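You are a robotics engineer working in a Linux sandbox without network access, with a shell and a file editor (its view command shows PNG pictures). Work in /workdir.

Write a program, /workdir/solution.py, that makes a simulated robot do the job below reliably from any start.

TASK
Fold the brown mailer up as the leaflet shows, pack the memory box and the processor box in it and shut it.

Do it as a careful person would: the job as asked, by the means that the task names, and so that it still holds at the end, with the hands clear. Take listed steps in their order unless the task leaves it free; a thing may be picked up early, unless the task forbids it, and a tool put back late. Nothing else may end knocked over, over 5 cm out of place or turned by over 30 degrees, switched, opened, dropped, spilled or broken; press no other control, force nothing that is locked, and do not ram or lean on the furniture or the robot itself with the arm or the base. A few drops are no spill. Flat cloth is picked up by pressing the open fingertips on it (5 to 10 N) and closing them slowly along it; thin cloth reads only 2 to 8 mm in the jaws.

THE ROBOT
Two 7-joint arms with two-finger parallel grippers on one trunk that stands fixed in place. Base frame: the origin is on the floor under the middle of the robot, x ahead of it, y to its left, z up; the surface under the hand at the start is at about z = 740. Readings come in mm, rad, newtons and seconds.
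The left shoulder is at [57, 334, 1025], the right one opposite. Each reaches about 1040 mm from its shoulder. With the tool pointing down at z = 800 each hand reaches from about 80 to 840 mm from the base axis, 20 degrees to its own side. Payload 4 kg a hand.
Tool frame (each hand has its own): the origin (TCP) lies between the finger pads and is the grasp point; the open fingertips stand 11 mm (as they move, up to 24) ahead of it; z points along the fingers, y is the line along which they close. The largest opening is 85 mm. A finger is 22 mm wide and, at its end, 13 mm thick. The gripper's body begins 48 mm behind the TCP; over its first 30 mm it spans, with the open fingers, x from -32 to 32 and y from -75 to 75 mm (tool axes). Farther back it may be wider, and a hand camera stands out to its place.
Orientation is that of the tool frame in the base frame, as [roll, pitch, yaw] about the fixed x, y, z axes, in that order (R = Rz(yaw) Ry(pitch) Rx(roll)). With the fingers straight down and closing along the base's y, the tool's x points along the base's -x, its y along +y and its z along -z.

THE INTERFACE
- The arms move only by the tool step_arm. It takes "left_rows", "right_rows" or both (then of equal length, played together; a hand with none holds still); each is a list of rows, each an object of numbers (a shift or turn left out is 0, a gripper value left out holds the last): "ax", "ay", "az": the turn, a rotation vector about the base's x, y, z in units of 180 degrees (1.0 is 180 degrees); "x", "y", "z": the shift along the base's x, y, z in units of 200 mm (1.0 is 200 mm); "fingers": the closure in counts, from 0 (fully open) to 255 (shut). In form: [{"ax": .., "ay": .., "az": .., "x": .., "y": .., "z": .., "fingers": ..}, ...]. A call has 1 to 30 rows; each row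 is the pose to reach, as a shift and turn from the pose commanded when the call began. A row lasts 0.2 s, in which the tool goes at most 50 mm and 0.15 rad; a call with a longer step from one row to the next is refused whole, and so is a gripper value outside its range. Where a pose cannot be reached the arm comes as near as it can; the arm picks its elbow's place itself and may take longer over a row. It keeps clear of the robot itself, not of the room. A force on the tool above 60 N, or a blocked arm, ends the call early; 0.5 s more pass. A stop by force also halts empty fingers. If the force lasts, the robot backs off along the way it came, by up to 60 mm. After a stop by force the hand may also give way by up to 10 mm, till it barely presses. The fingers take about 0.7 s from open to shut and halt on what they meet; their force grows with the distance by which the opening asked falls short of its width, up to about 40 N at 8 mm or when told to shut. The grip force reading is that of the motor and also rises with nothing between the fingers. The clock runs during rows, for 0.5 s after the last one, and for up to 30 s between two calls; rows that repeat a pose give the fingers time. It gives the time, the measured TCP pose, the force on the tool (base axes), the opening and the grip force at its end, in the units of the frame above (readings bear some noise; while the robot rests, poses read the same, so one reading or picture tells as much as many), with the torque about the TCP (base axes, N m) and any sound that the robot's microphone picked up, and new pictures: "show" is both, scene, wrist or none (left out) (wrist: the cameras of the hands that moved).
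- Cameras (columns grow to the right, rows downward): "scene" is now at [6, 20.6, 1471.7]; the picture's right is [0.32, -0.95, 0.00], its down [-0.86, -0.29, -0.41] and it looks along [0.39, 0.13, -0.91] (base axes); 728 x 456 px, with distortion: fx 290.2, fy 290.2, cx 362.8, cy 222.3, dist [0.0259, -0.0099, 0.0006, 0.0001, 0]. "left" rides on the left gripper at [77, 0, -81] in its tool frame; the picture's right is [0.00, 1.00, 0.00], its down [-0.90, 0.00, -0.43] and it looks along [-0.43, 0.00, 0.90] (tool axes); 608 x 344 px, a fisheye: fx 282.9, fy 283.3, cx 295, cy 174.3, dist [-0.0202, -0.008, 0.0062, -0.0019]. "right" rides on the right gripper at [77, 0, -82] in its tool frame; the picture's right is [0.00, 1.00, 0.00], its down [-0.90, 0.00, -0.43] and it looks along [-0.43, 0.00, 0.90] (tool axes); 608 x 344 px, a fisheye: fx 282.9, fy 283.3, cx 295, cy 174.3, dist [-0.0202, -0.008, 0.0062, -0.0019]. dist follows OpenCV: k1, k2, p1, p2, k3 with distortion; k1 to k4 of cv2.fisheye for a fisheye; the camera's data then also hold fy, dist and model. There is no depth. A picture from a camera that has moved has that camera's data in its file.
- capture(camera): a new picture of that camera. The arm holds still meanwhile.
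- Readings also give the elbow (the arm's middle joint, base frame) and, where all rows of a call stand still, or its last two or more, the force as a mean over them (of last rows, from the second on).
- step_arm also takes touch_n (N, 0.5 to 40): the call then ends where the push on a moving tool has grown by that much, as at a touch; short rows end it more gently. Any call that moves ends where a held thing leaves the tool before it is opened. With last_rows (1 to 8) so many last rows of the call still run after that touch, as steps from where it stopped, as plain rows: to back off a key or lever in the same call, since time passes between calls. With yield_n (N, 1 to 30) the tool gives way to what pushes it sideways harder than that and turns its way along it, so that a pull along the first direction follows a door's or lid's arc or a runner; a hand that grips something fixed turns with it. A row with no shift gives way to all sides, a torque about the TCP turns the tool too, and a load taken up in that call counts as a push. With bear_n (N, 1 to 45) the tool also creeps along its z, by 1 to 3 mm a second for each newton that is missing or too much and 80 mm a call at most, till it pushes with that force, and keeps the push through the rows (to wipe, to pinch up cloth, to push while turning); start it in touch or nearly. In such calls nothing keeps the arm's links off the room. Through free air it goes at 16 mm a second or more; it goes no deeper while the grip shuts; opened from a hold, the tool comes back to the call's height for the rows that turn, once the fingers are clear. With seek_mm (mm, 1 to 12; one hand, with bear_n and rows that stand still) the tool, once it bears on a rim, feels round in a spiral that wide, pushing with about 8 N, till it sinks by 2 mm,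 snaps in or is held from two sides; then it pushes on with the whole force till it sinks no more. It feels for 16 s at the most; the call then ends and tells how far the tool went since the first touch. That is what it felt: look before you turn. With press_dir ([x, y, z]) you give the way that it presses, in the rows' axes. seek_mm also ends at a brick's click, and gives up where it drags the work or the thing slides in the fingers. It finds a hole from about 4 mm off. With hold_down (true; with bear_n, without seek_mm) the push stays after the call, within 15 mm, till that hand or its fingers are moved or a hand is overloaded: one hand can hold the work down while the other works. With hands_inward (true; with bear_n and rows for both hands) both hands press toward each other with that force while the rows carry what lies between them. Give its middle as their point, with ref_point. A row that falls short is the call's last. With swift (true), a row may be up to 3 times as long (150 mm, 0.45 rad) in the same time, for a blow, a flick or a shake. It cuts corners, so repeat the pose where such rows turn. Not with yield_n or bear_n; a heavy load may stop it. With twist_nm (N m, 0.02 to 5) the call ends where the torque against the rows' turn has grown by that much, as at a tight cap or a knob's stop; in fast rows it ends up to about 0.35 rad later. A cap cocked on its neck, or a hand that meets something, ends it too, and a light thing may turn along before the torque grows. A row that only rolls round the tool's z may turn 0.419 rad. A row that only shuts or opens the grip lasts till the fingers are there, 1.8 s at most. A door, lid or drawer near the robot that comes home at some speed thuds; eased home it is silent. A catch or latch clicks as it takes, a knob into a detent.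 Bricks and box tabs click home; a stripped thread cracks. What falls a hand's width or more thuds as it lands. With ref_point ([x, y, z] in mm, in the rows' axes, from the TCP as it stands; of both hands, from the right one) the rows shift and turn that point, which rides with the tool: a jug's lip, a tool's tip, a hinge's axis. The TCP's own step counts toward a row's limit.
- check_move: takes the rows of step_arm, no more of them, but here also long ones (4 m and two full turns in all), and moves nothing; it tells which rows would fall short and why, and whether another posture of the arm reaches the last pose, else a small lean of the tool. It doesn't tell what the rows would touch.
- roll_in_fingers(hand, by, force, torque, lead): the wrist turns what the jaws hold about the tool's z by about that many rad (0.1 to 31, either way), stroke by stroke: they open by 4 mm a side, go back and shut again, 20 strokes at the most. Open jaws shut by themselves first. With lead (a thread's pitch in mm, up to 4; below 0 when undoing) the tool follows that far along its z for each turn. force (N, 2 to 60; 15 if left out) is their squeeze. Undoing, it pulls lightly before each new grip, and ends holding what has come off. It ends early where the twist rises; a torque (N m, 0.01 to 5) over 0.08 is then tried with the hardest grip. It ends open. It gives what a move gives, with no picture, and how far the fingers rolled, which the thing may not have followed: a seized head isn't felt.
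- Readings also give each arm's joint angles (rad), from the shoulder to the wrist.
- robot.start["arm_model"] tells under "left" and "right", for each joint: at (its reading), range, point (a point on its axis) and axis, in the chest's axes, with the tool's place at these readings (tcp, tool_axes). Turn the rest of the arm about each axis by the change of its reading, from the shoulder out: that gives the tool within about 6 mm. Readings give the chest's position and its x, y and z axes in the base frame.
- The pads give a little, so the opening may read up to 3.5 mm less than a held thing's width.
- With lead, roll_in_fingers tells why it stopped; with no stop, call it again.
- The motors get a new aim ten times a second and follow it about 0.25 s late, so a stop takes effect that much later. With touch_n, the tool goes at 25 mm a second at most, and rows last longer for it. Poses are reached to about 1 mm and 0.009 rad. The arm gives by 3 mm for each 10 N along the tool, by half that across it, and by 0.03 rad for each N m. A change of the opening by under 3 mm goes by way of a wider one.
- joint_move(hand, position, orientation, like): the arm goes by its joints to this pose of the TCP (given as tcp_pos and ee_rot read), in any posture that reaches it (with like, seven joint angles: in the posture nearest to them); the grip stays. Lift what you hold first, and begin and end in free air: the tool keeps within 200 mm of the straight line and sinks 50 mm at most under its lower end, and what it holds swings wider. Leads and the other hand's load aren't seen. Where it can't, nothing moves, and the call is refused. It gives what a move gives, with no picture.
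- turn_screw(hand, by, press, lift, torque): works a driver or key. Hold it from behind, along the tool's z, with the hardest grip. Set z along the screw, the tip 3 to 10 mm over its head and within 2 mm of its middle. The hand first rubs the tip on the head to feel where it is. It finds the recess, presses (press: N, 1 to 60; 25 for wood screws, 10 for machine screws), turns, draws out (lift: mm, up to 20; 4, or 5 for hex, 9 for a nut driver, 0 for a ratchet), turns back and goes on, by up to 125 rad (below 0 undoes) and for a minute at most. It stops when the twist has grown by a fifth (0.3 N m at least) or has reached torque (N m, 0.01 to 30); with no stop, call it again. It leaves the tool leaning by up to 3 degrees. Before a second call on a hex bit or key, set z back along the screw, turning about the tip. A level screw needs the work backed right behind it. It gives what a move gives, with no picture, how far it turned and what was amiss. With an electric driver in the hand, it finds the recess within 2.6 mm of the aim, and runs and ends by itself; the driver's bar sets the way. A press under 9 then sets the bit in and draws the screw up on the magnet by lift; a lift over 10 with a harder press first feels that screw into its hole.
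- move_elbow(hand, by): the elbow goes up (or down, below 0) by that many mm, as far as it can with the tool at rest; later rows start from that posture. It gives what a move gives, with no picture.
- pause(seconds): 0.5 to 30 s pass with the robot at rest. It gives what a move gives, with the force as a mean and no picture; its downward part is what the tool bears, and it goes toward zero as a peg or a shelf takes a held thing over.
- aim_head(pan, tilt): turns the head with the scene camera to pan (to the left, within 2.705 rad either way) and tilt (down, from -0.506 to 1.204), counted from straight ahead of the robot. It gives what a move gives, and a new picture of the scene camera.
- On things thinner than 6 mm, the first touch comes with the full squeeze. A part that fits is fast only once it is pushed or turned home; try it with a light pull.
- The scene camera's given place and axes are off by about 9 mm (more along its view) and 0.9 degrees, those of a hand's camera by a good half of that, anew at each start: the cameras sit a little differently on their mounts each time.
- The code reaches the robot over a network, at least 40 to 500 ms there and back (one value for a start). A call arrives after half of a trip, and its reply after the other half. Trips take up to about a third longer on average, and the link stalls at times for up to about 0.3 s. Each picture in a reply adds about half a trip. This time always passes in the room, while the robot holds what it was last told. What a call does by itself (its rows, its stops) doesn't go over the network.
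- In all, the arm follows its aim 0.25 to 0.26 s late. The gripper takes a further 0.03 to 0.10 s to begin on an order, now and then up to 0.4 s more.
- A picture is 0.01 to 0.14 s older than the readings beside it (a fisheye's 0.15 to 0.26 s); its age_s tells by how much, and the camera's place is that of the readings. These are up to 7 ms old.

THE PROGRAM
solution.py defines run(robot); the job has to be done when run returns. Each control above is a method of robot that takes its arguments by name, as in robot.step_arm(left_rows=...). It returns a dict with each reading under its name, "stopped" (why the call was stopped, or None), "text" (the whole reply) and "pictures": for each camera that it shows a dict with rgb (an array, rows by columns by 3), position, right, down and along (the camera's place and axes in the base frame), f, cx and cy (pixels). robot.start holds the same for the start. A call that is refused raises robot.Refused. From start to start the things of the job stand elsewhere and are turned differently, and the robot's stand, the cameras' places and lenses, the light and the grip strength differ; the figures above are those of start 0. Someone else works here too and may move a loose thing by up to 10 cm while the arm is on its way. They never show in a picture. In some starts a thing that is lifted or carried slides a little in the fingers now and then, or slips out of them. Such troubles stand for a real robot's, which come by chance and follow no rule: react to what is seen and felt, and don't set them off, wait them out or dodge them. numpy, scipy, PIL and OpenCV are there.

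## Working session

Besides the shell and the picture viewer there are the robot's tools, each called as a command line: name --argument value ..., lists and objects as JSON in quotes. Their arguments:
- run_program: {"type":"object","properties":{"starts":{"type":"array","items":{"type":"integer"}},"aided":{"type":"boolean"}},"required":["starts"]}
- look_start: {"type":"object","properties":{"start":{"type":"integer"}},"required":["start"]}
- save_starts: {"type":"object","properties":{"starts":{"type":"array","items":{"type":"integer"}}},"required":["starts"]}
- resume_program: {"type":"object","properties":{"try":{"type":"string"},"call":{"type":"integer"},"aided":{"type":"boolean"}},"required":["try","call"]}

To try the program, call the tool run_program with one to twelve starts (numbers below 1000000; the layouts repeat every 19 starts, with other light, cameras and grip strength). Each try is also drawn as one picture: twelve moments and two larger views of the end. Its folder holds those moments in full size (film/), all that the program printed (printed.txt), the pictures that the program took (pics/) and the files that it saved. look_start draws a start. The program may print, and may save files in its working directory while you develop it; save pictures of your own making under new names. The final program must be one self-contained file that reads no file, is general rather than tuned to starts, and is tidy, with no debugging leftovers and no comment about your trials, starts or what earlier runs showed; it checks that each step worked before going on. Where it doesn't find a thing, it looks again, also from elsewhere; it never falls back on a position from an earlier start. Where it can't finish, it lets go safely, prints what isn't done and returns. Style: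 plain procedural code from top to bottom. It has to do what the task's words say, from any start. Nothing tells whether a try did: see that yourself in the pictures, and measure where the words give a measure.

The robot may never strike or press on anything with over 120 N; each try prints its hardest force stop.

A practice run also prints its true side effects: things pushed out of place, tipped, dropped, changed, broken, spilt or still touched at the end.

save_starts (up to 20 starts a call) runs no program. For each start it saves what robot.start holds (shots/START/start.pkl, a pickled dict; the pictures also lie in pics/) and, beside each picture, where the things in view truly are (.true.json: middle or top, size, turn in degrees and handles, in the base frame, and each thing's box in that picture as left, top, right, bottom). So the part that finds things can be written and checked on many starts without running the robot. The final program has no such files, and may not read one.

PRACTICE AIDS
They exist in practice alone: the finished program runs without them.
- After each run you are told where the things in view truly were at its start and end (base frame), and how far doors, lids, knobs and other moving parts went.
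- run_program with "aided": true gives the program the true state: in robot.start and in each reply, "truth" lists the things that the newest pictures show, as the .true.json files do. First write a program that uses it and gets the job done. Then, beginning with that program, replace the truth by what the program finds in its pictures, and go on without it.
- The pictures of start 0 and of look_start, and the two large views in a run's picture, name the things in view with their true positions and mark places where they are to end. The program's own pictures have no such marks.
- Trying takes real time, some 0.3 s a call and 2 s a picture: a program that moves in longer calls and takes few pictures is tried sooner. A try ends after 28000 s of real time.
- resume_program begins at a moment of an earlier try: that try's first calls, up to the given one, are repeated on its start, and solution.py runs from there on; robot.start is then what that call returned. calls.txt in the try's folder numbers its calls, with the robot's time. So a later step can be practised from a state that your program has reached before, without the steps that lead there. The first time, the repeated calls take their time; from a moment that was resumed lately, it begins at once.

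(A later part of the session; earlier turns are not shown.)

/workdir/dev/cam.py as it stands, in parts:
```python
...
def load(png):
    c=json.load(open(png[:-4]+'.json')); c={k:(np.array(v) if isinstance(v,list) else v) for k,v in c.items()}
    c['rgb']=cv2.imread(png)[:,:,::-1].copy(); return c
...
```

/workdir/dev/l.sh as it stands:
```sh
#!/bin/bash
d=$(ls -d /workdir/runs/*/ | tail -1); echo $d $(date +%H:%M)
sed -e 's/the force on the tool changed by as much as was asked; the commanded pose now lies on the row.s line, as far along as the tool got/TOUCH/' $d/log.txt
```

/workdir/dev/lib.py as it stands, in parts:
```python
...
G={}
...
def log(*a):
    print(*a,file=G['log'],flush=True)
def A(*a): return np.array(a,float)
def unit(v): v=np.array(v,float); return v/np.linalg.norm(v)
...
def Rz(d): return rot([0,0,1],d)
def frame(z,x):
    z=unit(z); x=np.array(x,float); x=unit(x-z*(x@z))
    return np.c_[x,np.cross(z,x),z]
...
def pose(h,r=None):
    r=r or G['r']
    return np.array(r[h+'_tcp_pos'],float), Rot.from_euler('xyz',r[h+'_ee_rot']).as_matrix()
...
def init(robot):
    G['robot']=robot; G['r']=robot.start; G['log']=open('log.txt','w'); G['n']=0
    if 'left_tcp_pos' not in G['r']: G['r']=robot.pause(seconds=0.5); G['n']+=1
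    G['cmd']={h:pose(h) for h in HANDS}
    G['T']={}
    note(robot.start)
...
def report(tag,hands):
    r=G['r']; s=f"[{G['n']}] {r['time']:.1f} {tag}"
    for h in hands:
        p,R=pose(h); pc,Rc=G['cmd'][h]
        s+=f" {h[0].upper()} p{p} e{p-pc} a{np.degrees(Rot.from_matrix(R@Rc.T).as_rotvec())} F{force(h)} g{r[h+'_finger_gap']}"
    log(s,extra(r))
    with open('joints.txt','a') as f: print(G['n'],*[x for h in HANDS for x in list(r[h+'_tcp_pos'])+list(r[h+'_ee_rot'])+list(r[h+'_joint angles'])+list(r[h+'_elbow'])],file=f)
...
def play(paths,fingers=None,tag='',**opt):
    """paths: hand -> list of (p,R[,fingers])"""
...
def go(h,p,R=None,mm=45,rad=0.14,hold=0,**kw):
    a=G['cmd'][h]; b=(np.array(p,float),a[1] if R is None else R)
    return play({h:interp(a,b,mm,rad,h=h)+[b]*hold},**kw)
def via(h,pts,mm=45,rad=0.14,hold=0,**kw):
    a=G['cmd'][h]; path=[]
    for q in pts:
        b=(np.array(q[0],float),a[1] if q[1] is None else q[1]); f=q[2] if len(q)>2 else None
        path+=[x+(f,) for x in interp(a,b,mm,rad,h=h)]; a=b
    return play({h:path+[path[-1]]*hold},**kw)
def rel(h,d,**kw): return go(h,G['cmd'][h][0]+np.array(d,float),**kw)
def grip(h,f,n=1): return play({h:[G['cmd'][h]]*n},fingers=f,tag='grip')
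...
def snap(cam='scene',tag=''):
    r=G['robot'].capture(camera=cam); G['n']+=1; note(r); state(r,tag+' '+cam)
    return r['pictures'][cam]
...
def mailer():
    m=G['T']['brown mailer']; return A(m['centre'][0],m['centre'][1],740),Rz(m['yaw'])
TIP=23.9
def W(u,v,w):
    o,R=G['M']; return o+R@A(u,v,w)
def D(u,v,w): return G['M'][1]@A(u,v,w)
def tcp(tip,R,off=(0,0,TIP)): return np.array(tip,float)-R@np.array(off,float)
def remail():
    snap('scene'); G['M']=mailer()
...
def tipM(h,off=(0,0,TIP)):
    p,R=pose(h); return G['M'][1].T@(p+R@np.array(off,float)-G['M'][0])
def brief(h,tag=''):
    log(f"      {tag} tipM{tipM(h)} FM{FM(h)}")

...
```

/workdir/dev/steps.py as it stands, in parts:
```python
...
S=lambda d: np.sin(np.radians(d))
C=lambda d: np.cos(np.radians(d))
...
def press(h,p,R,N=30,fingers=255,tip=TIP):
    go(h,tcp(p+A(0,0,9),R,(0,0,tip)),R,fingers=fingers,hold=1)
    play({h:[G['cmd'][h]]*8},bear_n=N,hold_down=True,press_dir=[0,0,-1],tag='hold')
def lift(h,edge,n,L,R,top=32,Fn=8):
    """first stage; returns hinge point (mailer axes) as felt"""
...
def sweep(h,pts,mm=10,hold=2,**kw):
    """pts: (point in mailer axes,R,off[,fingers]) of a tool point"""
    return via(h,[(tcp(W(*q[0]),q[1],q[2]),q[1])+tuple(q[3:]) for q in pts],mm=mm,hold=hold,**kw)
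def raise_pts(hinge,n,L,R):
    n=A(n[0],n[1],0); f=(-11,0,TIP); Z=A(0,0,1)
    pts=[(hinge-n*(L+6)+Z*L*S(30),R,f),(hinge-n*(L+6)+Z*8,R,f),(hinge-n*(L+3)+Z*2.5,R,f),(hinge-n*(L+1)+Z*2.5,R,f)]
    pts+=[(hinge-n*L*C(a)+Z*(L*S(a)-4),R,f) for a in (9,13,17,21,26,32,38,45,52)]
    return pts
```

```bash
cd /workdir; cat >> dev/steps.py <<'E'
def sync(h): G['cmd'][h]=(pose(h)[0],G['cmd'][h][1])
def release(h,up=45):
    rel(h,[0,0,up],mm=15,hold=3); sync(h)
def jm(h,p,R):
    r=G['robot'].joint_move(hand=h,position=[float(x) for x in p],orientation=[float(x) for x in Rot.from_matrix(R).as_euler('xyz')],like=list(G['r'][h+'_joint angles']))
    G['r']=r; G['n']+=1; G['cmd'][h]=(np.array(p,float),R); report('jm',[h])
def ease(h,d):
    "back off a bear push"
    rel(h,d,mm=6,hold=2); sync(h)
E
cat > solution.py <<'E'
import sys; sys.path.insert(0,'/workdir/dev')
from steps import *
def run(robot):
    init(robot); G['M']=mailer()
    h,o='right','left'; U=0
    R=frame([0,0,-1],D(0,1,0))
    Ro=frame(D(0,0.45,-1),D(1,0,0))
    rel(o,[0,0,80]); rel(h,[0,-100,80])
    jm(h,tcp(W(U,275,60),R),R); jm(o,tcp(W(U,125,60),Ro),Ro)
    log(robot.check_move(left_rows=[dict(x=0.0)]))
    press(o,W(U,125,6),Ro)
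    H=lift(h,(U,256.6),(0,-1),50,R); log(H)
    ease(h,D(0,16,0))
    f=(-11,0,TIP)
    sweep(h,raise_pts(H,(0,-1),50,R)+[(H+A(0,20,34),R,f),(H+A(0,-15,33),R,f)],hold=3); brief(h); snap('right')
    sweep(h,[(H+A(0,30,40),R,f),(H+A(0,40,75),R,f)],mm=20,hold=0); snap('right')
    release(o)
    Ro=frame(D(-S(32),0,-C(32)),D(1,0,0))
    via(o,[(tcp(W(100,100,110),Ro),None),(tcp(W(135,-15,100),Ro),Ro)])
    press(o,W(124,-15,8),Ro,N=35)
    R=frame([0,0,-1],D(1,0,0))
    hv=206.7
    sweep(h,[((0,hv,75),R,(0,0,TIP),50)],mm=40,hold=0)
    sweep(h,[((0,hv,9),R,(0,0,TIP))],mm=15); snap('right')
    grip(h,255); snap('right')
    def at(b,l,t,extra=0):
        a=b+l; p=A(0,51.1+56*C(b)+99.6*C(a)+extra*C(a),1+56*S(b)+99.6*S(a)+extra*S(a)); z=-A(0,C(t),S(t))
        return (p-z*8,frame(D(*z),D(1,0,0)),(0,0,TIP))
    for seq in ([(b,0,90,b/40) for b in (10,20,30,40,50,60)],[(b,0,90,1.5) for b in (70,80,90,100)],[(b,0,90+(b-100)*0.7,1.5) for b in (110,120,130,138,145)],[(b,0,max(90,90+(b-100)*0.7),1) for b in (130,115,100,85,68)],[(72,-15,80),(76,-35,75),(78,-60,75)]):
        sweep(h,[at(*q) for q in seq],mm=20); brief(h); snap('scene')
    grip(h,150); rel(h,[0,0,10]); rel(h,[0,0,90],fingers=50);snap('scene')
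E
```

```text
(no output)
```

resume_program --try "017_start10" --call 16 --aided true

```text
start 10: the program crashed; ended at 72 s after 18 calls; force stops 0; side effects: none; picture: runs/019_start10/film.png
truly, at the start (base frame, mm): brown mailer middle [455.0, -89.0, 741.0], turned 176.0 degrees; memory box middle [321.0, 141.0, 748.0], turned -135.0 degrees; brown mailer inside top [454.0, -93.0, 742.0], turned 176.0 degrees; processor box middle [457.0, 129.0, 748.0], turned -18.0 degrees; key switch middle [439.0, 274.0, 756.0], turned -90.0 degrees; key switch middle [439.0, 316.0, 756.0], turned -90.0 degrees; small knob middle [483.0, 402.0, 748.0], turned -90.0 degrees; key switch middle [395.0, 274.0, 756.0], turned -90.0 degrees; key switch middle [395.0, 316.0, 756.0], turned -90.0 degrees; rubber stamp middle [635.0, 115.0, 779.0], turned -100.0 degrees; leaflet middle [737.0, 460.0, 873.0], turned -90.0 degrees; switch holder middle [373.0, 295.0, 747.0], turned -90.0 degrees; small knob middle [483.0, 460.0, 748.0], turned -90.0 degrees; brown mailer lid middle [444.0, -245.0, 741.0], turned to -0.0 degrees (shut 90.0, open 0.0); key switch middle [351.0, 274.0, 756.0], turned -90.0 degrees; key switch middle [351.0, 316.0, 756.0], turned -90.0 degrees
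truly, at the end (base frame, mm): brown mailer middle [456.0, -89.0, 741.0], turned 176.0 degrees; memory box middle [321.0, 141.0, 748.0], turned -135.0 degrees; processor box middle [457.0, 129.0, 748.0], turned -18.0 degrees; brown mailer tuck flap middle [440.0, -320.0, 743.0], turned to 4.8 degrees (shut 90.0, open 0.0); brown mailer right wall top middle [312.0, -80.0, 741.0], turned to -0.0 degrees (shut 90.0, open 0.0); brown mailer right back ear middle [345.0, -160.0, 741.0], turned to 0.2 degrees (shut 90.0, open 0.0); brown mailer right outer wall middle [342.0, -82.0, 741.0], turned to 0.1 degrees (shut 90.0, open 0.0); brown mailer right inner wall middle [282.0, -78.0, 741.0], turned to -0.0 degrees (shut 90.0, open 0.0); brown mailer lid middle [445.0, -246.0, 741.0], turned to 0.1 degrees (shut 90.0, open 0.0); brown mailer right front ear middle [355.0, -22.0, 766.0], turned to -9.1 degrees (shut 90.0, open 0.0); brown mailer left lid wing middle [543.0, -254.0, 741.0], turned to 0.3 degrees (shut 90.0, open 0.0); brown mailer right lid wing middle [347.0, -241.0, 741.0], turned to 0.3 degrees (shut 90.0, open 0.0); brown mailer back wall middle [451.0, -168.0, 741.0], turned to -0.1 degrees (shut 90.0, open 0.0); brown mailer front wall middle [460.0, -33.0, 768.0], turned to 77.5 degrees (shut 90.0, open 0.0); brown mailer left back ear middle [556.0, -174.0, 741.0], turned to 0.2 degrees (shut 90.0, open 0.0); brown mailer left front ear middle [565.0, -37.0, 766.0], turned to -9.1 degrees (shut 90.0, open 0.0)
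truly, parts that move: brown mailer lid turns from 90 (shut) to 0 (open) degrees: -0 at the start, -0.1 to 0.1 on the way, 0.1 at the end; brown mailer front wall turns from 90 (shut) to 0 (open) degrees: 77.6 at the start, 77.5 to 77.6 on the way, 77.5 at the end; brown mailer back wall turns from 90 (shut) to 0 (open) degrees: 0.1 at the start, -0.1 to 0.1 on the way, -0.1 at the end; brown mailer left front ear turns from 90 (shut) to 0 (open) degrees: -9.1 at the start, -9.1 to -9.1 on the way, -9.1 at the end; brown mailer right back ear turns from 90 (shut) to 0 (open) degrees: 0.2 at the start, 0.2 to 0.2 on the way, 0.2 at the end; brown mailer right outer wall turns from 90 (shut) to 0 (open) degrees: 0.1 at the start, 0.1 to 0.1 on the way, 0.1 at the end; brown mailer right front ear turns from 90 (shut) to 0 (open) degrees: -9.1 at the start, -9.1 to -9.1 on the way, -9.1 at the end; brown mailer right wall top turns from 90 (shut) to 0 (open) degrees: -0 at the start, -0 to -0 on the way, -0 at the end
Traceback (most recent call last):
  File "solution.py", line 19, in run
    via(o,[(tcp(W(100,100,110),Ro),None),(tcp(W(135,-15,100),Ro),Ro)])
    ~~~^^^^^^^^^^^^^^^^^^^^^^^^^^^^^^^^^^^^^^^^^^^^^^^^^^^^^^^^^^^^^^^
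  File "/workdir/dev/lib.py", line 105, in via
    return play({h:path+[path[-1]]*hold},**kw)
  File "/workdir/dev/lib.py", line 92, in play
    if not G.get('lax'): raise RuntimeError('reach: '+extra(r))
                         ^^^^^^^^^^^^^^^^^^^^^^^^^^^^^^^^^^^^^^
RuntimeError: reach: left hand out of reach, approached as far as the arm can: row 8 (row 8: the arm would meet the robot's body; short by 20.0 mm and 0.122 rad)
```

```bash
cd /workdir; dev/l.sh | cut -c1-260; python3 dev/m.py -c 3 -s 1.0 -crop 300,30,728,330 scene
```

```text
/workdir/runs/019_start10/ 09:46
[1] 37.5  L p[486.1 -10.5 925.7] e[-0.1 -0.4  1.5] a[-0.  -0.1  0. ] F[ 0.3  0.8 -0.1] g0.1 
[2] 38.7  R p[ 420.5 -236.3  914.4] e[2.2 0.4 0.9] a[-0.  -0.1 -0. ] F[ 0.  -1.2  0.7] g0.0 
[3] 40.5 jm R p[ 435.8 -363.4  823.5] e[-0.  -0.1 -0.4] a[ 0.1  0.1 -0. ] F[-0.4 -0.3 -0.7] g0.0 
[4] 44.9 jm L p[ 446.6 -203.7  822. ] e[-0.4  0.2  0.2] a[ 0.2 -0.2 -0.2] F[0.5 0.  0.7] g0.1 
{'stopped': None, 'text': 'every row is in reach', 'every row is in reach': '', 'truth': [{'name': 'brown mailer', 'centre': [455.0, -89.0, 741.0], 'size': [171.0, 102.0, 2.0], 'yaw': 176.0, 'tilt': 0, 'foot_top_z': [740.0, 742.0]}, {'name': 'memory box', 'cen
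[5] 46.2  L p[ 448.9 -203.9  777.8] e[1.9 0.  1. ] a[ 0.2 -0.1 -0.2] F[ 0.5  0.7 -0.2] g0.1 
[6] 48.4 hold L p[ 449.6 -204.8  764.8] e[0. 0. 0.] a[0. 0. 0.] F[-7.3  9.3 30.1] g0.1 
[7] 50.4  R p[ 435.7 -364.3  767.1] e[-0.1 -0.4 -1.8] a[ 0.   0.  -0.1] F[ 0.2 -0.5 -1.1] g0.0 
[8] 52.0 table R p[ 436.6 -364.6  764.3] e[ 0.8 -0.7  0. ] a[ 0.   0.  -0.1] F[-0.1  0.5  0.2] g0.0 stopped in row 5 (right hand): TOUCH
[9] 54.2 edge R p[ 436.8 -357.5  764.2] e[0. 0. 0.] a[0. 0. 0.] F[-1.4 -7.1  2.3] g0.0 
       tipM[ -0.6 269.3   0.3] FM[0.9 7.2 2.3]
[10] 57.5 arc R p[ 438.  -342.9  790.8] e[0. 0. 0.] a[0. 0. 0.] F[-0.2  1.  -0.6] g0.0 
       tipM[ -0.8 254.3  26.9] FM[ 0.3 -1.  -0.6]
[ -0.6 209.3   0. ]
[11] 59.1  R p[ 435.9 -358.8  791.5] e[-1.   0.1  0.7] a[0. 0. 0.] F[-0.7 -0.3  0.2] g0.0 
[12] 64.4  R p[ 443.1 -292.9  796.9] e[1.9 0.9 0. ] a[-0.  -0.1  0.2] F[-0.7 -0.2  0.3] g0.0 
       tipM[ -2.4 204.2  33. ] FM[0.7 0.2 0.3]
[13] SEEN  right: ([456.0, -90.0, 741.0], 176.0, 0) F=78 B=-0 Lid=0 Tk=5 Lbe=0 Low=0 Lwt=-0 Lwg=0 Rbe=0 Row=0 Rwt=-0 Rwg=0
[14] 66.1  R p[ 440.  -346.2  836.9] e[ 2.6  2.5 -2. ] a[-0.  -0.1  0.2] F[ 0.9 -0.8  0.2] g0.0 
[15] SEEN  right: ([456.0, -90.0, 741.0], 176.0, 0) F=78 B=-0 Lid=0 Tk=5 Lbe=0 Low=0 Lwt=-0 Lwg=0 Rbe=0 Row=0 Rwt=-0 Rwg=0
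[16] 68.3  L p[ 450.  -203.2  788. ] e[  0.4   1.6 -21.8] a[0.8 0.1 0. ] F[-0.1  0.1 -0.2] g0.1 
[17] 71.6  L p[ 319.6 -123.3  865.7] e[ 10.9 -59.6   5.4] a[-10.2  16.6  -2.9] F[ 0.1 -0.5 -0.3] g0.1 left hand out of reach, approached as far as the arm can: row 8 (row 8: the arm would meet the robot's body; short by 20.0 mm and 0.122 rad)
['024_scene.png'] (428, 300)
```

```bash
cd /workdir; python3 dev/m.py -r 018 -c 2 -s 1.0 film/06 film/07 film/08 film/10
```

```text
['06_55s.png', '07_65s.png', '08_75s.png', '10_83s.png'] (1280, 800)
```

View /workdir/tmp/a.png

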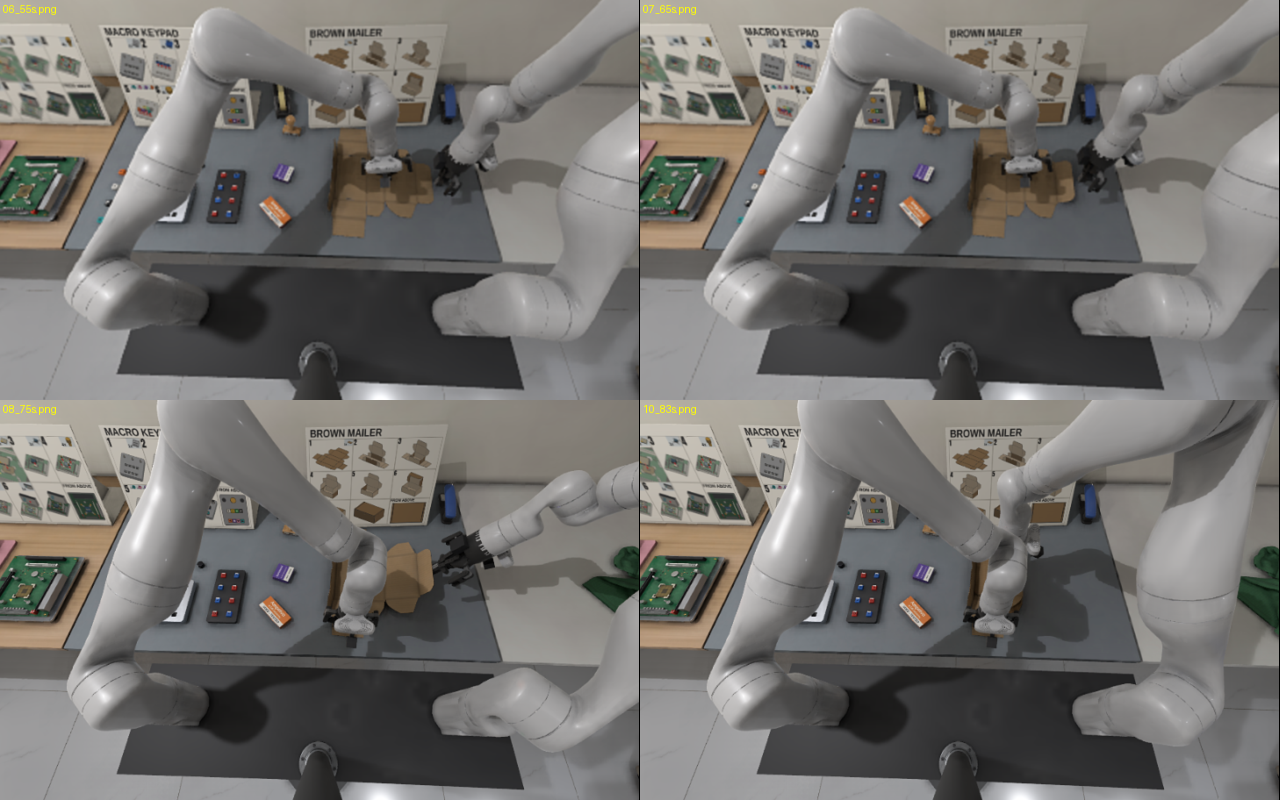

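```bash
cd /workdir; cat >> dev/steps.py <<'E'
def lift2(h,edge,n,L,R,Fn=8,tops=(28,52)):
    n=A(n[0],n[1],0); e=A(edge[0],edge[1],0); Z=A(0,0,1)
    jm(h,tcp(W(*(e-n*(11+8)+Z*6)),R),R) if False else go(h,tcp(W(*(e-n*(11+8)+Z*5)),R),R,fingers=255,hold=1,mm=25)
    rel(h,[0,0,-12],mm=2,touch_n=2,tag='table')
    play({h:[G['cmd'][h]]*8},bear_n=Fn,press_dir=list(D(*n)),tag='edge'); brief(h)
    hinge=tipM(h)+n*(11+L); hinge[2]=0
    p0=G['cmd'][h][0]; a0=0; L=L-3
    for top in tops:
        path=[(p0+D(*(n*L*(1-C(x))+Z*L*S(x))),R) for x in np.linspace(a0,top,8)[1:]]
        play({h:path},tag='arc'); brief(h); a0=top
    ease(h,D(*(-n*9+Z*0)))
    return hinge
def carry(h,yaw,c,u=30):
    R=frame([0,0,-1],D(1,0,0))
    jm(h,tcp(W(u,-56,75),R),R)
    sweep(h,[((u,-56,75),R,(0,0,TIP),110),((u,-56,75),R,(0,0,TIP)),((u,-52,10),R,(0,0,TIP))],mm=15,hold=1)
    grip(h,255)
    o,Rm=G['M']; p,R=G['cmd'][h]; y0=np.degrees(np.arctan2(Rm[1,0],Rm[0,0])); dy=(yaw-y0+180)%360-180
    n=int(abs(dy)/6)+6; c=A(c[0],c[1],740)
    path=[(o+(c-o)*t+Rz(dy*t)@(p-o)+A(0,0,0.5),Rz(dy*t)@R) for t in np.linspace(0,1,n+1)[1:]]
    play({h:path+[path[-1]]*2})
    grip(h,150); rel(h,[0,0,70],mm=25)
    G['M']=(c,Rz(yaw))
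E
cat > solution.py <<'E'
import sys; sys.path.insert(0,'/workdir/dev')
from steps import *
def run(robot):
    init(robot); G['M']=mailer()
    h,o='right','left'; U=-20
    rel(o,[0,0,80]); rel(h,[0,-150,120])
    carry(o,-90,(330,-170)); remail()
    R=frame([0,0,-1],D(0,-1,0))
    Ro=frame(D(S(30),0,-C(30)),D(-1,0,0))
    Ro=frame(D(S(35),0,-C(35)),D(0,-1,0))
    jm(o,tcp(W(-50,120,70),Ro),Ro); grip(o,255); jm(h,tcp(W(U,276,60),R),R)
    press(o,W(-50,120,6),Ro)
    G['lax']=0
    n=unit(A(-50-U,120-257,0))
    f=(11,0,TIP)
    H=lift2(h,(U,256.6),(0,-1),50,R); log(H); snap('right')
    sweep(h,[(H+A(0,25,34),R,f),(H+A(20,0,34),R,f),(H+A(20,-15,33),R,f)],hold=3); brief(h); snap('right')
    sweep(h,[(H+A(20,30,40),R,f),(H+A(20,35,75),R,f)],mm=20,hold=0); snap('right')
    release(o)
    jm(o,tcp(W(-45,-30,80),Ro),Ro)
    press(o,W(-45,-30,6),Ro,N=35)
    R=frame([0,0,-1],D(1,0,0))
    hv=206.7
    jm(h,tcp(W(20,hv,75),R),R); grip(h,50)
    sweep(h,[((20,hv,9),R,(0,0,TIP))],mm=15)
    grip(h,255); snap('right')
E
```

```text
(no output)
```

resume_program --try "017_start10" --call 16 --aided true

```text
start 10: the program crashed; ended at 49 s after 6 calls; force stops 0; side effects: mailer front is still touched; picture: runs/020_start10/film.png
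truly, at the start (base frame, mm): brown mailer middle [455.0, -89.0, 741.0], turned 176.0 degrees; memory box middle [321.0, 141.0, 748.0], turned -135.0 degrees; brown mailer inside top [454.0, -93.0, 742.0], turned 176.0 degrees; processor box middle [457.0, 129.0, 748.0], turned -18.0 degrees; key switch middle [439.0, 274.0, 756.0], turned -90.0 degrees; key switch middle [439.0, 316.0, 756.0], turned -90.0 degrees; small knob middle [483.0, 402.0, 748.0], turned -90.0 degrees; key switch middle [395.0, 274.0, 756.0], turned -90.0 degrees; key switch middle [395.0, 316.0, 756.0], turned -90.0 degrees; rubber stamp middle [635.0, 115.0, 779.0], turned -100.0 degrees; leaflet middle [737.0, 460.0, 873.0], turned -90.0 degrees; switch holder middle [373.0, 295.0, 747.0], turned -90.0 degrees; small knob middle [483.0, 460.0, 748.0], turned -90.0 degrees; brown mailer lid middle [444.0, -245.0, 741.0], turned to -0.0 degrees (shut 90.0, open 0.0); key switch middle [351.0, 274.0, 756.0], turned -90.0 degrees; key switch middle [351.0, 316.0, 756.0], turned -90.0 degrees
truly, at the end (base frame, mm): brown mailer middle [444.0, -96.0, 742.0], turned -177.0 degrees; memory box middle [321.0, 141.0, 748.0], turned -135.0 degrees; brown mailer inside top [444.0, -100.0, 743.0], turned -177.0 degrees; processor box middle [457.0, 129.0, 748.0], turned -18.0 degrees; brown mailer front wall middle [441.0, -45.0, 770.0], turned to 89.2 degrees (shut 90.0, open 0.0); brown mailer right front ear middle [336.0, -47.0, 769.0], turned to -9.1 degrees (shut 90.0, open 0.0); brown mailer right outer wall middle [330.0, -102.0, 742.0], turned to 0.4 degrees (shut 90.0, open 0.0); brown mailer right wall top middle [300.0, -104.0, 742.0], turned to -0.0 degrees (shut 90.0, open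 0.0); brown mailer left front ear middle [546.0, -36.0, 769.0], turned to -9.1 degrees (shut 90.0, open 0.0); brown mailer back wall middle [449.0, -175.0, 741.0], turned to 0.7 degrees (shut 90.0, open 0.0); brown mailer right back ear middle [343.0, -179.0, 741.0], turned to 0.5 degrees (shut 90.0, open 0.0); brown mailer right inner wall middle [271.0, -105.0, 742.0], turned to -0.0 degrees (shut 90.0, open 0.0); brown mailer left outer wall middle [558.0, -90.0, 742.0], turned to 0.1 degrees (shut 90.0, open 0.0); brown mailer left wall top middle [588.0, -88.0, 742.0], turned to -0.1 degrees (shut 90.0, open 0.0); brown mailer left back ear middle [554.0, -167.0, 741.0], turned to 0.1 degrees (shut 90.0, open 0.0); brown mailer lid middle [453.0, -252.0, 741.0], turned to 0.2 degrees (shut 90.0, open 0.0)
truly, parts that move: brown mailer lid turns from 90 (shut) to 0 (open) degrees: -0 at the start, -0.1 to 0.2 on the way, 0.2 at the end; brown mailer front wall turns from 90 (shut) to 0 (open) degrees: 77.6 at the start, 77.6 to 89.9 on the way, 89.2 at the end; brown mailer back wall turns from 90 (shut) to 0 (open) degrees: 0.1 at the start, 0.1 to 0.7 on the way, 0.7 at the end; brown mailer left front ear turns from 90 (shut) to 0 (open) degrees: -9.1 at the start, -9.1 to -9.1 on the way, -9.1 at the end; brown mailer right back ear turns from 90 (shut) to 0 (open) degrees: 0.2 at the start, 0.2 to 0.5 on the way, 0.5 at the end; brown mailer right outer wall turns from 90 (shut) to 0 (open) degrees: 0.1 at the start, 0.1 to 0.4 on the way, 0.4 at the end; brown mailer right front ear turns from 90 (shut) to 0 (open) degrees: -9.1 at the start, -9.1 to -9.1 on the way, -9.1 at the end; brown mailer right wall top turns from 90 (shut) to 0 (open) degrees: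 -0 at the start, -0 to -0 on the way, -0 at the end
Traceback (most recent call last):
  File "solution.py", line 7, in run
    carry(o,-90,(330,-170)); remail()
    ~~~~~^^^^^^^^^^^^^^^^^^
  File "/workdir/dev/steps.py", line 59, in carry
    play({h:path+[path[-1]]*2})
    ~~~~^^^^^^^^^^^^^^^^^^^^^^^
  File "/workdir/dev/lib.py", line 92, in play
    if not G.get('lax'): raise RuntimeError('reach: '+extra(r))
                         ^^^^^^^^^^^^^^^^^^^^^^^^^^^^^^^^^^^^^^
RuntimeError: reach: left hand out of reach, approached as far as the arm can: row 3 (row 3: joint 7 at its end (1 is at the shoulder); short by 13.0 mm and 0.105 rad)
```

```bash
cd /workdir; dev/l.sh | cut -c1-230; python3 dev/m.py -c 3 -s 0.8 _
```

```text
/workdir/runs/020_start10/ 09:50
[1] 37.5  L p[486.1 -10.5 925.7] e[-0.1 -0.4  1.5] a[-0.  -0.1  0. ] F[ 0.3  0.8 -0.1] g0.1 
[2] 39.1  R p[ 419.6 -285.5  954.4] e[1.3 1.2 0.9] a[-0.  -0.1 -0. ] F[ 0.1 -1.4  0.7] g0.0 
[3] 43.0 jm L p[428.9 -30.9 839.3] e[-0.1  0.1  0.4] a[-0.   0.1  0.1] F[0.1 0.9 0. ] g0.1 
[4] 45.6  L p[427.7 -35.2 773.3] e[-1.  -0.2 -0.6] a[-0.   0.1  0.1] F[-0.1 -0.3 -0.5] g48.4 
[5] 47.0 grip L p[427.8 -35.2 773.5] e[-0.9 -0.2 -0.4] a[-0.   0.1  0.1] F[-0.2 -0.3  0.6] g2.2 
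[6] 48.6  L p[410.1 -46.7 774.6] e[132.1 153.3   0.2] a[ -0.2   0.  -86.8] F[-0.5  1.1  0.3] g2.2 left hand out of reach, approached as far as the arm can: row 3 (row 3: joint 7 at its end (1 is at the shoulder); short by 13.0 mm 
['024_scene.png'] (582, 364)
```

```bash
cd /workdir; cat > dev/kin.py <<'E'
import numpy as np, pickle
from scipy.spatial.transform import Rotation as Rot
AM=pickle.load(open('/workdir/shots/8/start.pkl','rb'))['arm_model']
CH=np.array([0,0,1025.])
def fk(h,q,AM=AM):
    m=AM[h]; R=np.eye(3); t=np.zeros(3); P=[]; X=[]
    for a,p,d in zip(np.array(m['axis']),np.array(m['point']),np.array(q)-m['at']):
        P.append(R@p+t); X.append(R@a); Q=Rot.from_rotvec(a*d).as_matrix()
        t=t+R@(p-Q@p); R=R@Q
    return R@m['tcp']+t+CH,R@np.array(m['tool_axes']).T,np.array(P)+CH,np.array(X)
def ik(h,p,R,q,pref=None,it=60):
    q=np.array(q,float)
    for k in range(it):
        c,Q,P,X=fk(h,q)
        e=np.r_[(p-c)/300,Rot.from_matrix(R@Q.T).as_rotvec()]
        J=np.r_[np.cross(X,c-P).T/300,X.T]
        Ji=J.T@np.linalg.inv(J@J.T+1e-4*np.eye(6))
        d=Ji@e
        if pref is not None: d+=(np.eye(7)-Ji@J)@(0.5*pref(q))
        q+=d*min(1,0.4/max(np.abs(d).max(),1e-9))
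        if np.abs(d).max()<1e-4: break
    return q,np.linalg.norm(e)
E
python3 - <<'E'
import sys; sys.path.insert(0,'/workdir/dev')
from kin import *
np.set_printoptions(precision=2,suppress=True,linewidth=220)
for r in ('017','018','019','020'):
    import glob
    J=np.loadtxt(glob.glob(f'/workdir/runs/{r}*/joints.txt')[0]); last={}
    for row in J:
        for h,o in (('left',1),('right',17)):
            p=row[o:o+3]; q=row[o+6:o+13]
            if h in last and np.abs(q-last[h]).max()<0.25: continue
            last[h]=q; R=Rot.from_euler('xyz',row[o+3:o+6]).as_matrix()
            print(r,int(row[0]),h[0],p.round(),'z',R[:,2],'az',round(np.degrees(np.arctan2(R[1,0],R[0,0]))),q,row[o+13:o+16].round(),np.linalg.norm(fk(h,q)[0]-p).round())
E
```

```text
017 1 l [480. 138. 938.] z [-0.  0. -1.] az -21 [ 0.36  0.47 -0.09  1.62  0.05  1.06 -0.11] [ 238.  266. 1402.] 1.0
017 1 r [ 441. -184.  962.] z [ 0.02  0.25 -0.97] az 15 [-0.33  0.36 -0.67  1.84 -0.02  0.93 -0.01] [ 194. -384. 1418.] 0.0
017 2 l [428.  37. 914.] z [ 0. -0. -1.] az 86 [ 0.9   0.52  0.34  1.64 -0.19  1.01 -2.  ] [ 193.  170. 1389.] 1.0
017 2 r [ 417. -134.  912.] z [ 0.03  0.41 -0.91] az -94 [-0.04  0.35 -0.31  2.04 -0.48  0.68 -1.51] [ 206. -341. 1419.] 1.0
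017 3 r [ 418. -136.  778.] z [ 0.03  0.41 -0.91] az -94 [-0.12  0.71 -0.43  2.15 -0.56  0.25 -1.3 ] [ 332. -370. 1344.] 1.0
017 5 l [426.  35. 768.] z [-0.  0. -1.] az 86 [ 0.85  0.76  0.26  1.77 -0.3   0.65 -1.91] [ 259.  115. 1331.] 1.0
017 11 l [483. -68. 789.] z [ 0.   -0.01 -1.  ] az 86 [ 0.91  0.91  0.3   1.33 -0.3   0.94 -2.04] [ 266.   72. 1281.] 1.0
018 1 l [486. -10. 926.] z [ 0.   -0.01 -1.  ] az 86 [ 0.86  0.66  0.35  1.34 -0.24  1.17 -2.  ] [ 232.  136. 1356.] 0.0
018 1 r [ 418. -137.  833.] z [ 0.03  0.41 -0.91] az -94 [-0.06  0.54 -0.33  2.12 -0.56  0.44 -1.35] [ 277. -348. 1385.] 0.0
018 2 r [ 420. -237.  915.] z [ 0.03  0.41 -0.91] az -94 [-0.29  0.34 -0.25  2.04 -0.47  0.82 -1.25] [ 193. -376. 1420.] 1.0
018 3 l [ 461. -122.  901.] z [-0.01 -0.17 -0.99] az -73 [ 0.57  0.78 -0.4   1.25  0.18  1.03  0.35] [ 308.  175. 1325.] 0.0
018 3 r [ 429. -311.  898.] z [ 0.01  0.18 -0.98] az -94 [-0.18  0.35 -0.11  2.   -0.2   0.81 -1.42] [ 201. -361. 1423.] 0.0
018 4 l [ 447. -202.  884.] z [-0.02 -0.29 -0.96] az 176 [ 0.47  0.98 -0.85  1.17  0.59  1.02  1.99] [ 371.  182. 1265.] 1.0
018 7 r [ 435. -364.  770.] z [ 0.  0. -1.] az -94 [-0.1   0.63 -0.01  2.09  0.01  0.42 -1.55] [ 307. -361. 1366.] 0.0
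018 13 l [283. -74. 795.] z [-0.01  0.   -1.  ] az 176 [ 0.63  0.81 -0.69  1.76  0.67  0.82  1.56] [ 308.  156. 1316.] 1.0
018 16 r [ 438. -324.  831.] z [ 0.04  0.5  -0.87] az -94 [-0.73  0.67 -0.49  2.   -0.34  0.69 -1.05] [ 248. -506. 1357.] 0.0
018 20 r [ 447. -174.  798.] z [ 0.04  0.5  -0.87] az -94 [-0.38  0.75 -0.55  2.08 -0.47  0.37 -1.23] [ 320. -440. 1338.] 1.0
018 22 r [ 454. -118.  793.] z [ 0.   -0.01 -1.  ] az -94 [ 0.59  0.67  0.14  1.84 -0.14  0.65 -2.01] [ 282. -185. 1353.] 1.0
018 24 r [ 442. -274.  911.] z [ 0. -0. -1.] az -94 [ 0.15  0.35  0.01  1.92 -0.01  0.88 -1.77] [ 202. -313. 1421.] 0.0
019 1 l [486. -10. 926.] z [ 0.   -0.01 -1.  ] az 86 [ 0.86  0.66  0.35  1.34 -0.24  1.17 -1.99] [ 232.  136. 1356.] 1.0
019 1 r [ 418. -137.  833.] z [ 0.03  0.41 -0.91] az -94 [-0.06  0.54 -0.33  2.12 -0.56  0.44 -1.35] [ 277. -348. 1385.] 0.0
019 2 r [ 420. -236.  914.] z [ 0.03  0.41 -0.91] az -94 [-0.29  0.34 -0.25  2.04 -0.47  0.82 -1.25] [ 194. -376. 1420.] 0.0
019 3 r [ 436. -363.  824.] z [-0.  0. -1.] az -94 [-0.03  0.5   0.09  2.05 -0.08  0.59 -1.47] [ 263. -340. 1397.] 1.0
019 4 l [ 447. -204.  822.] z [-0.03 -0.41 -0.91] az 176 [ 1.33  1.11  1.11  1.4  -1.45  1.26 -3.06] [ 162.  -37. 1207.] 1.0
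019 17 l [ 320. -123.  866.] z [ 0.26 -0.22 -0.94] az 178 [ 1.91  1.42  1.9   1.9  -1.54  1.56 -3.06] [ -65.  -68. 1085.] 1.0
020 1 l [486. -10. 926.] z [ 0.   -0.01 -1.  ] az 86 [ 0.86  0.66  0.35  1.34 -0.24  1.17 -1.99] [ 232.  136. 1356.] 1.0
020 1 r [ 418. -137.  833.] z [ 0.03  0.41 -0.91] az -94 [-0.06  0.54 -0.33  2.12 -0.56  0.44 -1.35] [ 277. -348. 1385.] 0.0
020 2 r [ 420. -286.  954.] z [ 0.03  0.41 -0.91] az -94 [-0.39  0.28 -0.2   1.96 -0.43  1.01 -1.19] [ 166. -379. 1428.] 0.0
020 3 l [429. -31. 839.] z [-0. -0. -1.] az 176 [ 1.41  1.04  1.28  1.58 -1.02  1.32 -3.07] [ 126.  -30. 1231.] 0.0
020 6 l [410. -47. 775.] z [-0. -0. -1.] az -177 [ 1.49  1.58  1.81  1.63 -1.56  1.81 -3.06] [ 107.  -86. 1015.] 1.0
```

```bash
cd /workdir; cat >> dev/steps.py <<'E'
import kin
def posture(h,p,R,j3=-0.4):
    s=1 if h=='left' else -1
    w=p-R[:,2]*310-A(60,330*s,1025)
    q=A(-s*np.arctan2(w[1],w[0])+j3*0.8,0.5,j3,1.6,0.2,1.0,0)
    x=kin.fk(h,q)[1]; q[6]=np.arctan2(R[:,0]@x[:,1],R[:,0]@x[:,0])*np.sign(kin.fk(h,q)[3][6]@x[:,2])
    q,e=kin.ik(h,p,R,q,pref=lambda q:A(0,0,j3-q[2],0,0,0,0)*2)
    q=(q+np.pi)%(2*np.pi)-np.pi
    return q,e
def jm(h,p,R,j3=-0.4):
    q,e=posture(h,np.array(p,float),R,j3)
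    r=G['robot'].joint_move(hand=h,position=[float(x) for x in p],orientation=[float(x) for x in Rot.from_matrix(R).as_euler('xyz')],like=[float(x) for x in q])
    G['r']=r; G['n']+=1; G['cmd'][h]=(np.array(p,float),R); report('jm',[h])
    d=np.abs(q-r[h+'_joint angles']).max()
    if d>0.15: log('   posture differs',[round(x,2) for x in q.tolist()],r[h+'_joint angles'])
E
python3 - <<'E'
import sys; sys.path.insert(0,'/workdir/dev')
from steps import *
np.set_printoptions(precision=2)
import time; t=time.time()
for h,p,z,x in [('left',(429,-31,839),(0,0,-1),(-1,.07,0)),('left',(280,-200,775),(0,0,-1),(0,-1,0)),('left',(300,-120,770),(0,-.57,-.82),(-1,0,0)),('right',(300,-250,770),(0,.7,-.7),(-1,0,0)),('right',(330,-380,770),(0,0,-1),(0,-1,0)),('right',(600,-150,770),(0,0,-1),(-1,0,0)),('right',(330,-150,880),(0,0,-1),(0,-1,0)),('left',(330,50,770),(0,0,-1),(0,1,0)),('left',(330,-80,770),(0,-.7,-.7),(-1,0,0))]:
    q,e=posture(h,A(*p),frame(z,x)); print(h,p,q,round(e,4),kin.fk(h,q)[2][3].round())
print(time.time()-t)
E
```

```text
left (429, -31, 839) [ 0.53  0.75 -0.4   1.54  0.34  0.93  2.17] 0.0 [ 307.  190. 1336.]
left (280, -200, 775) [ 0.97  0.95 -0.4   1.34  0.41  0.93  0.11] 0.0 [ 259.   52. 1271.]
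left (300, -120, 770) [ 0.56  0.82 -0.41  2.13  0.55 -0.24  1.8 ] 0.0 [ 322.  174. 1315.]
right (300, -250, 770) [-0.83  0.92 -0.4   2.4  -0.92  0.45 -1.69] 0.0 [ 281. -579. 1283.]
right (330, -380, 770) [-0.49  0.58 -0.4   2.4   0.83  0.29 -2.23] 0.0 [ 258. -442. 1379.]
right (600, -150, 770) [ 0.11  0.95 -0.4   1.37  0.41  0.91  2.53] 0.0 [ 400. -299. 1271.]
right (330, -150, 880) [ 0.26  0.32 -0.4   2.13  0.19  0.72 -2.36] 0.0 [ 187. -302. 1425.]
left (330, 50, 770) [ 0.52  0.69 -0.4   2.04  0.53  0.52 -2.87] 0.0 [ 294.  204. 1351.]
left (330, -80, 770) [ 0.32  0.91 -0.4   2.23  0.78 -0.52  1.84] 0.0 [ 375.  232. 1286.]
0.1636810302734375
```

resume_program --try "017_start10" --call 16 --aided true

```text
start 10: the program ran to its end; ended at 147 s after 34 calls; force stops 0; side effects: mailer is still touched; picture: runs/021_start10/film.png
truly, at the start (base frame, mm): brown mailer middle [455.0, -89.0, 741.0], turned 176.0 degrees; memory box middle [321.0, 141.0, 748.0], turned -135.0 degrees; brown mailer inside top [454.0, -93.0, 742.0], turned 176.0 degrees; processor box middle [457.0, 129.0, 748.0], turned -18.0 degrees; key switch middle [439.0, 274.0, 756.0], turned -90.0 degrees; key switch middle [439.0, 316.0, 756.0], turned -90.0 degrees; small knob middle [483.0, 402.0, 748.0], turned -90.0 degrees; key switch middle [395.0, 274.0, 756.0], turned -90.0 degrees; key switch middle [395.0, 316.0, 756.0], turned -90.0 degrees; rubber stamp middle [635.0, 115.0, 779.0], turned -100.0 degrees; leaflet middle [737.0, 460.0, 873.0], turned -90.0 degrees; switch holder middle [373.0, 295.0, 747.0], turned -90.0 degrees; small knob middle [483.0, 460.0, 748.0], turned -90.0 degrees; brown mailer lid middle [444.0, -245.0, 741.0], turned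 to -0.0 degrees (shut 90.0, open 0.0); key switch middle [351.0, 274.0, 756.0], turned -90.0 degrees; key switch middle [351.0, 316.0, 756.0], turned -90.0 degrees
truly, at the end (base frame, mm): brown mailer middle [329.0, -171.0, 741.0], turned -91.0 degrees; memory box middle [321.0, 141.0, 748.0], turned -135.0 degrees; brown mailer inside top [333.0, -171.0, 742.0], turned -91.0 degrees; processor box middle [457.0, 129.0, 748.0], turned -18.0 degrees; brown mailer tuck flap middle [560.0, -173.0, 748.0], turned to 17.0 degrees (shut 90.0, open 0.0); brown mailer left front ear middle [270.0, -65.0, 766.0], turned to -9.1 degrees (shut 90.0, open 0.0); brown mailer lid middle [486.0, -172.0, 741.0], turned to -0.1 degrees (shut 90.0, open 0.0); brown mailer front wall middle [273.0, -170.0, 768.0], turned to 77.5 degrees (shut 90.0, open 0.0); brown mailer left outer wall middle [331.0, -57.0, 741.0], turned to 0.1 degrees (shut 90.0, open 0.0); brown mailer left wall top middle [331.0, -27.0, 741.0], turned to -0.1 degrees (shut 90.0, open 0.0); brown mailer right lid wing middle [487.0, -271.0, 741.0], turned to 0.2 degrees (shut 90.0, open 0.0); brown mailer left back ear middle [408.0, -66.0, 741.0], turned to 0.4 degrees (shut 90.0, open 0.0); brown mailer left inner wall middle [331.0, 3.0, 741.0], turned to 0.0 degrees (shut 90.0, open 0.0); brown mailer back wall middle [409.0, -172.0, 741.0], turned to 0.0 degrees (shut 90.0, open 0.0); brown mailer left lid wing middle [488.0, -74.0, 741.0], turned to 0.8 degrees (shut 90.0, open 0.0); brown mailer right back ear middle [406.0, -277.0, 741.0], turned to 0.2 degrees (shut 90.0, open 0.0)
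truly, parts that move: brown mailer lid turns from 90 (shut) to 0 (open) degrees: -0 at the start, -0.1 to 0.2 on the way, -0.1 at the end; brown mailer front wall turns from 90 (shut) to 0 (open) degrees: 77.6 at the start, 77.5 to 90.1 on the way, 77.5 at the end; brown mailer back wall turns from 90 (shut) to 0 (open) degrees: 0.1 at the start, 0 to 0.6 on the way, 0 at the end; brown mailer left front ear turns from 90 (shut) to 0 (open) degrees: -9.1 at the start, -9.1 to -9.1 on the way, -9.1 at the end; brown mailer right back ear turns from 90 (shut) to 0 (open) degrees: 0.2 at the start, 0.2 to 0.2 on the way, 0.2 at the end; brown mailer right outer wall turns from 90 (shut) to 0 (open) degrees: 0.1 at the start, 0 to 0.1 on the way, 0.1 at the end; brown mailer right front ear turns from 90 (shut) to 0 (open) degrees: -9.1 at the start, -9.1 to -9.1 on the way, -9.1 at the end; brown mailer right wall top turns from 90 (shut) to 0 (open) degrees: -0 at the start, -0 to -0 on the way, -0 at the end
```

```bash
cd /workdir; dev/l.sh | cut -c1-230; python3 dev/m.py -c 3 -s 0.8 _
```

```text
/workdir/runs/021_start10/ 09:54
[1] 37.3  L p[485.3 -10.7 925.9] e[-0.9 -0.6  1.7] a[-0.  -0.1  0. ] F[ 0.2  0.8 -0.6] g0.1 
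[2] 38.9  R p[ 419.8 -285.3  953.9] e[1.5 1.4 0.4] a[-0.  -0.1 -0. ] F[-0.6  0.2  1. ] g0.0 
[3] 51.7 jm L p[429.3 -31.4 839. ] e[ 0.3 -0.4  0.1] a[ 0.2 -0.1  0.2] F[-0.2 -0.1  0.1] g0.1 
[4] 54.5  L p[427.6 -35.7 772.9] e[-1.1 -0.7 -1. ] a[ 0.2 -0.1  0.2] F[-0.1 -0.3 -0.5] g48.4 
[5] 56.0 grip L p[427.5 -35.7 774.2] e[-1.2 -0.7  0.3] a[ 0.2 -0.1  0.2] F[ 0.6 -0.2  0.5] g1.8 
[6] 61.3  L p[ 278.  -201.3  775.3] e[ 0.  -1.3  0.9] a[ 0.2 -0.  -0. ] F[ 0.4 -0.1  0.8] g1.8 
[7] 62.5 grip L p[ 278.1 -201.3  775.4] e[ 0.1 -1.3  1. ] a[ 0.2 -0.  -0.1] F[0.4 0.1 0.5] g35.0 
[8] 63.7  L p[ 278.3 -198.4  844.8] e[0.3 1.6 0.4] a[-0.  -0.  -0.1] F[-0.1 -0.2 -0.5] g35.0 
[9] SEEN  scene: ([329.0, -170.0, 741.0], -90.0, 0) F=78 B=0 Lfe=-9 Lbe=0 Low=0 Lwt=-0 Rfe=-9 Rbe=0 Row=0 Rwt=-0 Riw=-0 Rwg=0
[10] 74.8 jm L p[ 448.6 -106.7  830.2] e[-0.4 -0.4  0.6] a[ 0.2 -0.2 -0.3] F[ 0.3  1.3 -0.1] g35.0 
[11] 76.0 grip L p[ 448.9 -106.5  830. ] e[-0.1 -0.2  0.4] a[ 0.2 -0.2  0.2] F[ 0.3 -0.1 -0.5] g0.3 
[12] 87.7 jm R p[ 604.7 -150.3  824. ] e[-0.3 -0.3  0.1] a[-0.   0.  -0.1] F[-0.1  0.1  0.1] g0.0 
[13] 88.9  L p[ 449.6 -106.2  773. ] e[ 0.6  0.1 -1.6] a[0.1 0.1 0.2] F[-0.5  0.1  0.5] g0.3 
[14] 91.1 hold L p[ 449.4 -106.8  764.3] e[0. 0. 0.] a[0. 0. 0.] F[-5.4  9.2 30.1] g0.3 
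[15] 92.5  R p[ 604.8 -149.4  770.6] e[0.2 0.6 1.7] a[-0.   0.  -0.2] F[ 0.6 -0.2 -0.2] g0.0 
[16] 94.2 table R p[ 603.5 -149.9  764.1] e[-1.1  0.1  0. ] a[-0.   0.  -0.2] F[-0.4 -0.1  0.4] g0.0 stopped in row 5 (right hand): TOUCH
[17] 96.4 edge R p[ 597.5 -150.5  765.8] e[0. 0. 0.] a[0. 0. 0.] F[7.7 0.6 0.6] g0.0 
       tipM[-19.5 268.8   1.9] FM[-0.6  7.7  0.6]
[18] 98.4 arc R p[ 591.5 -150.9  788. ] e[-0.5 -0.4  0.1] a[-0.1 -0.2  0.1] F[ 8.1 -2.4  2.4] g0.0 
       tipM[-19.1 262.6  24.1] FM[2.4 8.1 2.4]
[19] 100.4 arc R p[ 578.6 -150.8  804.3] e[-0.8 -0.3  1.5] a[-0.  -0.   0.3] F[ 4.9 -0.7  2.2] g0.0 
       tipM[-19.2 249.6  40.4] FM[0.7 4.9 2.2]
[20] 101.8  R p[ 582.3 -150.5  801.1] e[-6.1  0.  -1.7] a[0.  0.7 0.3] F[-0.6  0.4  0.8] g0.0 
[-19.5 207.8   0. ]
[21] SEEN  right: ([329.0, -170.0, 741.0], -91.0, 0) B=-0 Lid=0 Tk=22 Lfe=-9 Lbe=0 Low=0 Lwt=-0 Liw=0 Lwg=1 Rbe=0 Rwg=0
[22] 104.7  R p[ 533.4 -170.7  797.6] e[ 0.6 -0.2  0.7] a[0.  0.6 0.3] F[0.  0.1 0.4] g0.0 
       tipM[  0.7 204.1  33.7] FM[-0.1  0.   0.4]
[23] SEEN  right: ([329.0, -170.0, 741.0], -91.0, 0) F=78 B=-0 Lid=0 Tk=22 Lfe=-9 Lbe=0 Low=0 Lwt=-0 Liw=0 Lwg=1 Rbe=0 Rwg=0
[24] 107.2  R p[ 584.7 -169.8  838.1] e[ 1.9  0.7 -0.8] a[0.  0.6 0.3] F[-0.5  0.5  0.4] g0.0 
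[25] SEEN  right: ([329.0, -170.0, 741.0], -91.0, 0) B=-0 Lid=0 Tk=22 Lfe=-9 Lbe=0 Low=0 Lwt=-0 Liw=0 Lwg=1 Rbe=0 Rwg=0
[26] 109.4  L p[ 448.9 -106.5  793.1] e[ -0.5   0.3 -16.2] a[0.6 0.2 0.2] F[-0.3 -0.8  0.1] g0.3 
[27] 124.2 jm L p[ 298.9 -111.   839.4] e[-0.1  0.3 -0.2] a[0.1 0.1 0.3] F[-0.5  0.1  0.8] g0.3 
   posture differs [0.36, 0.69, -0.66, 2.13, 0.29, -0.03, 2.05] [0.375, 0.679, -0.644, 2.131, 0.538, -0.035, 1.784]
[28] 125.4  L p[ 298.3 -112.3  774.4] e[-0.7 -1.  -0.2] a[0.1 0.1 0.2] F[-0.8 -0.7  0.4] g0.3 
[29] 127.7 hold L p[ 298.4 -112.4  764.1] e[0. 0. 0.] a[0. 0. 0.] F[-5.1 10.3 35.3] g0.3 
[30] 141.9 jm R p[ 536.  -189.8  838.4] e[ 0.3  0.2 -0.5] a[-0.2 -0.1  0.3] F[-1.3  0.6  0.5] g0.0 
[31] 143.3 grip R p[ 536.2 -189.7  838.3] e[ 0.5  0.3 -0.6] a[ 0.2 -0.1 -0.1] F[-0.8  0.5 -0.1] g68.4 
[32] 145.4  R p[ 535.3 -188.7  772.8] e[-0.4  1.3 -0.1] a[ 0.2 -0.1 -0.1] F[ 0.3  1.5 -0.3] g68.4 
[33] 146.8 grip R p[ 535.5 -188.9  772.4] e[-0.2  1.1 -0.5] a[ 0.2 -0.2 -0.1] F[-0.4  0.5  0. ] g0.0 
[34] SEEN  right: ([329.0, -171.0, 741.0], -91.0, 0) F=78 B=0 Lid=-0 Tk=17 Lfe=-9 Lbe=0 Low=0 Lwt=-0 Liw=0 Lwg=1 Rbe=0 Rwg=0
['024_scene.png', '035_scene.png', '051_right.png', '053_right.png', '056_right.png', '067_right.png'] (1746, 728)
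```

```bash
cd /workdir; sed -n 17,30p runs/021_start10/calls.txt | cut -c1-200; python3 - <<'E'
import sys; sys.path.insert(0,'/workdir/dev')
from steps import *
import time; t=time.process_time()
q,e=posture('left',A(300,-120,770),frame((0,-.57,-.82),(-1,0,0))); print(time.process_time()-t)
E
```

```text
17 37.3 s step_arm
18 38.9 s step_arm
19 51.7 s joint_move
20 54.5 s step_arm
21 56.0 s step_arm
22 61.3 s step_arm
23 62.5 s step_arm
24 63.7 s step_arm
25 63.8 s capture
26 74.8 s joint_move
27 76.0 s step_arm
28 87.7 s joint_move
29 88.9 s step_arm
30 91.1 s step_arm
0.03710588699999995
```

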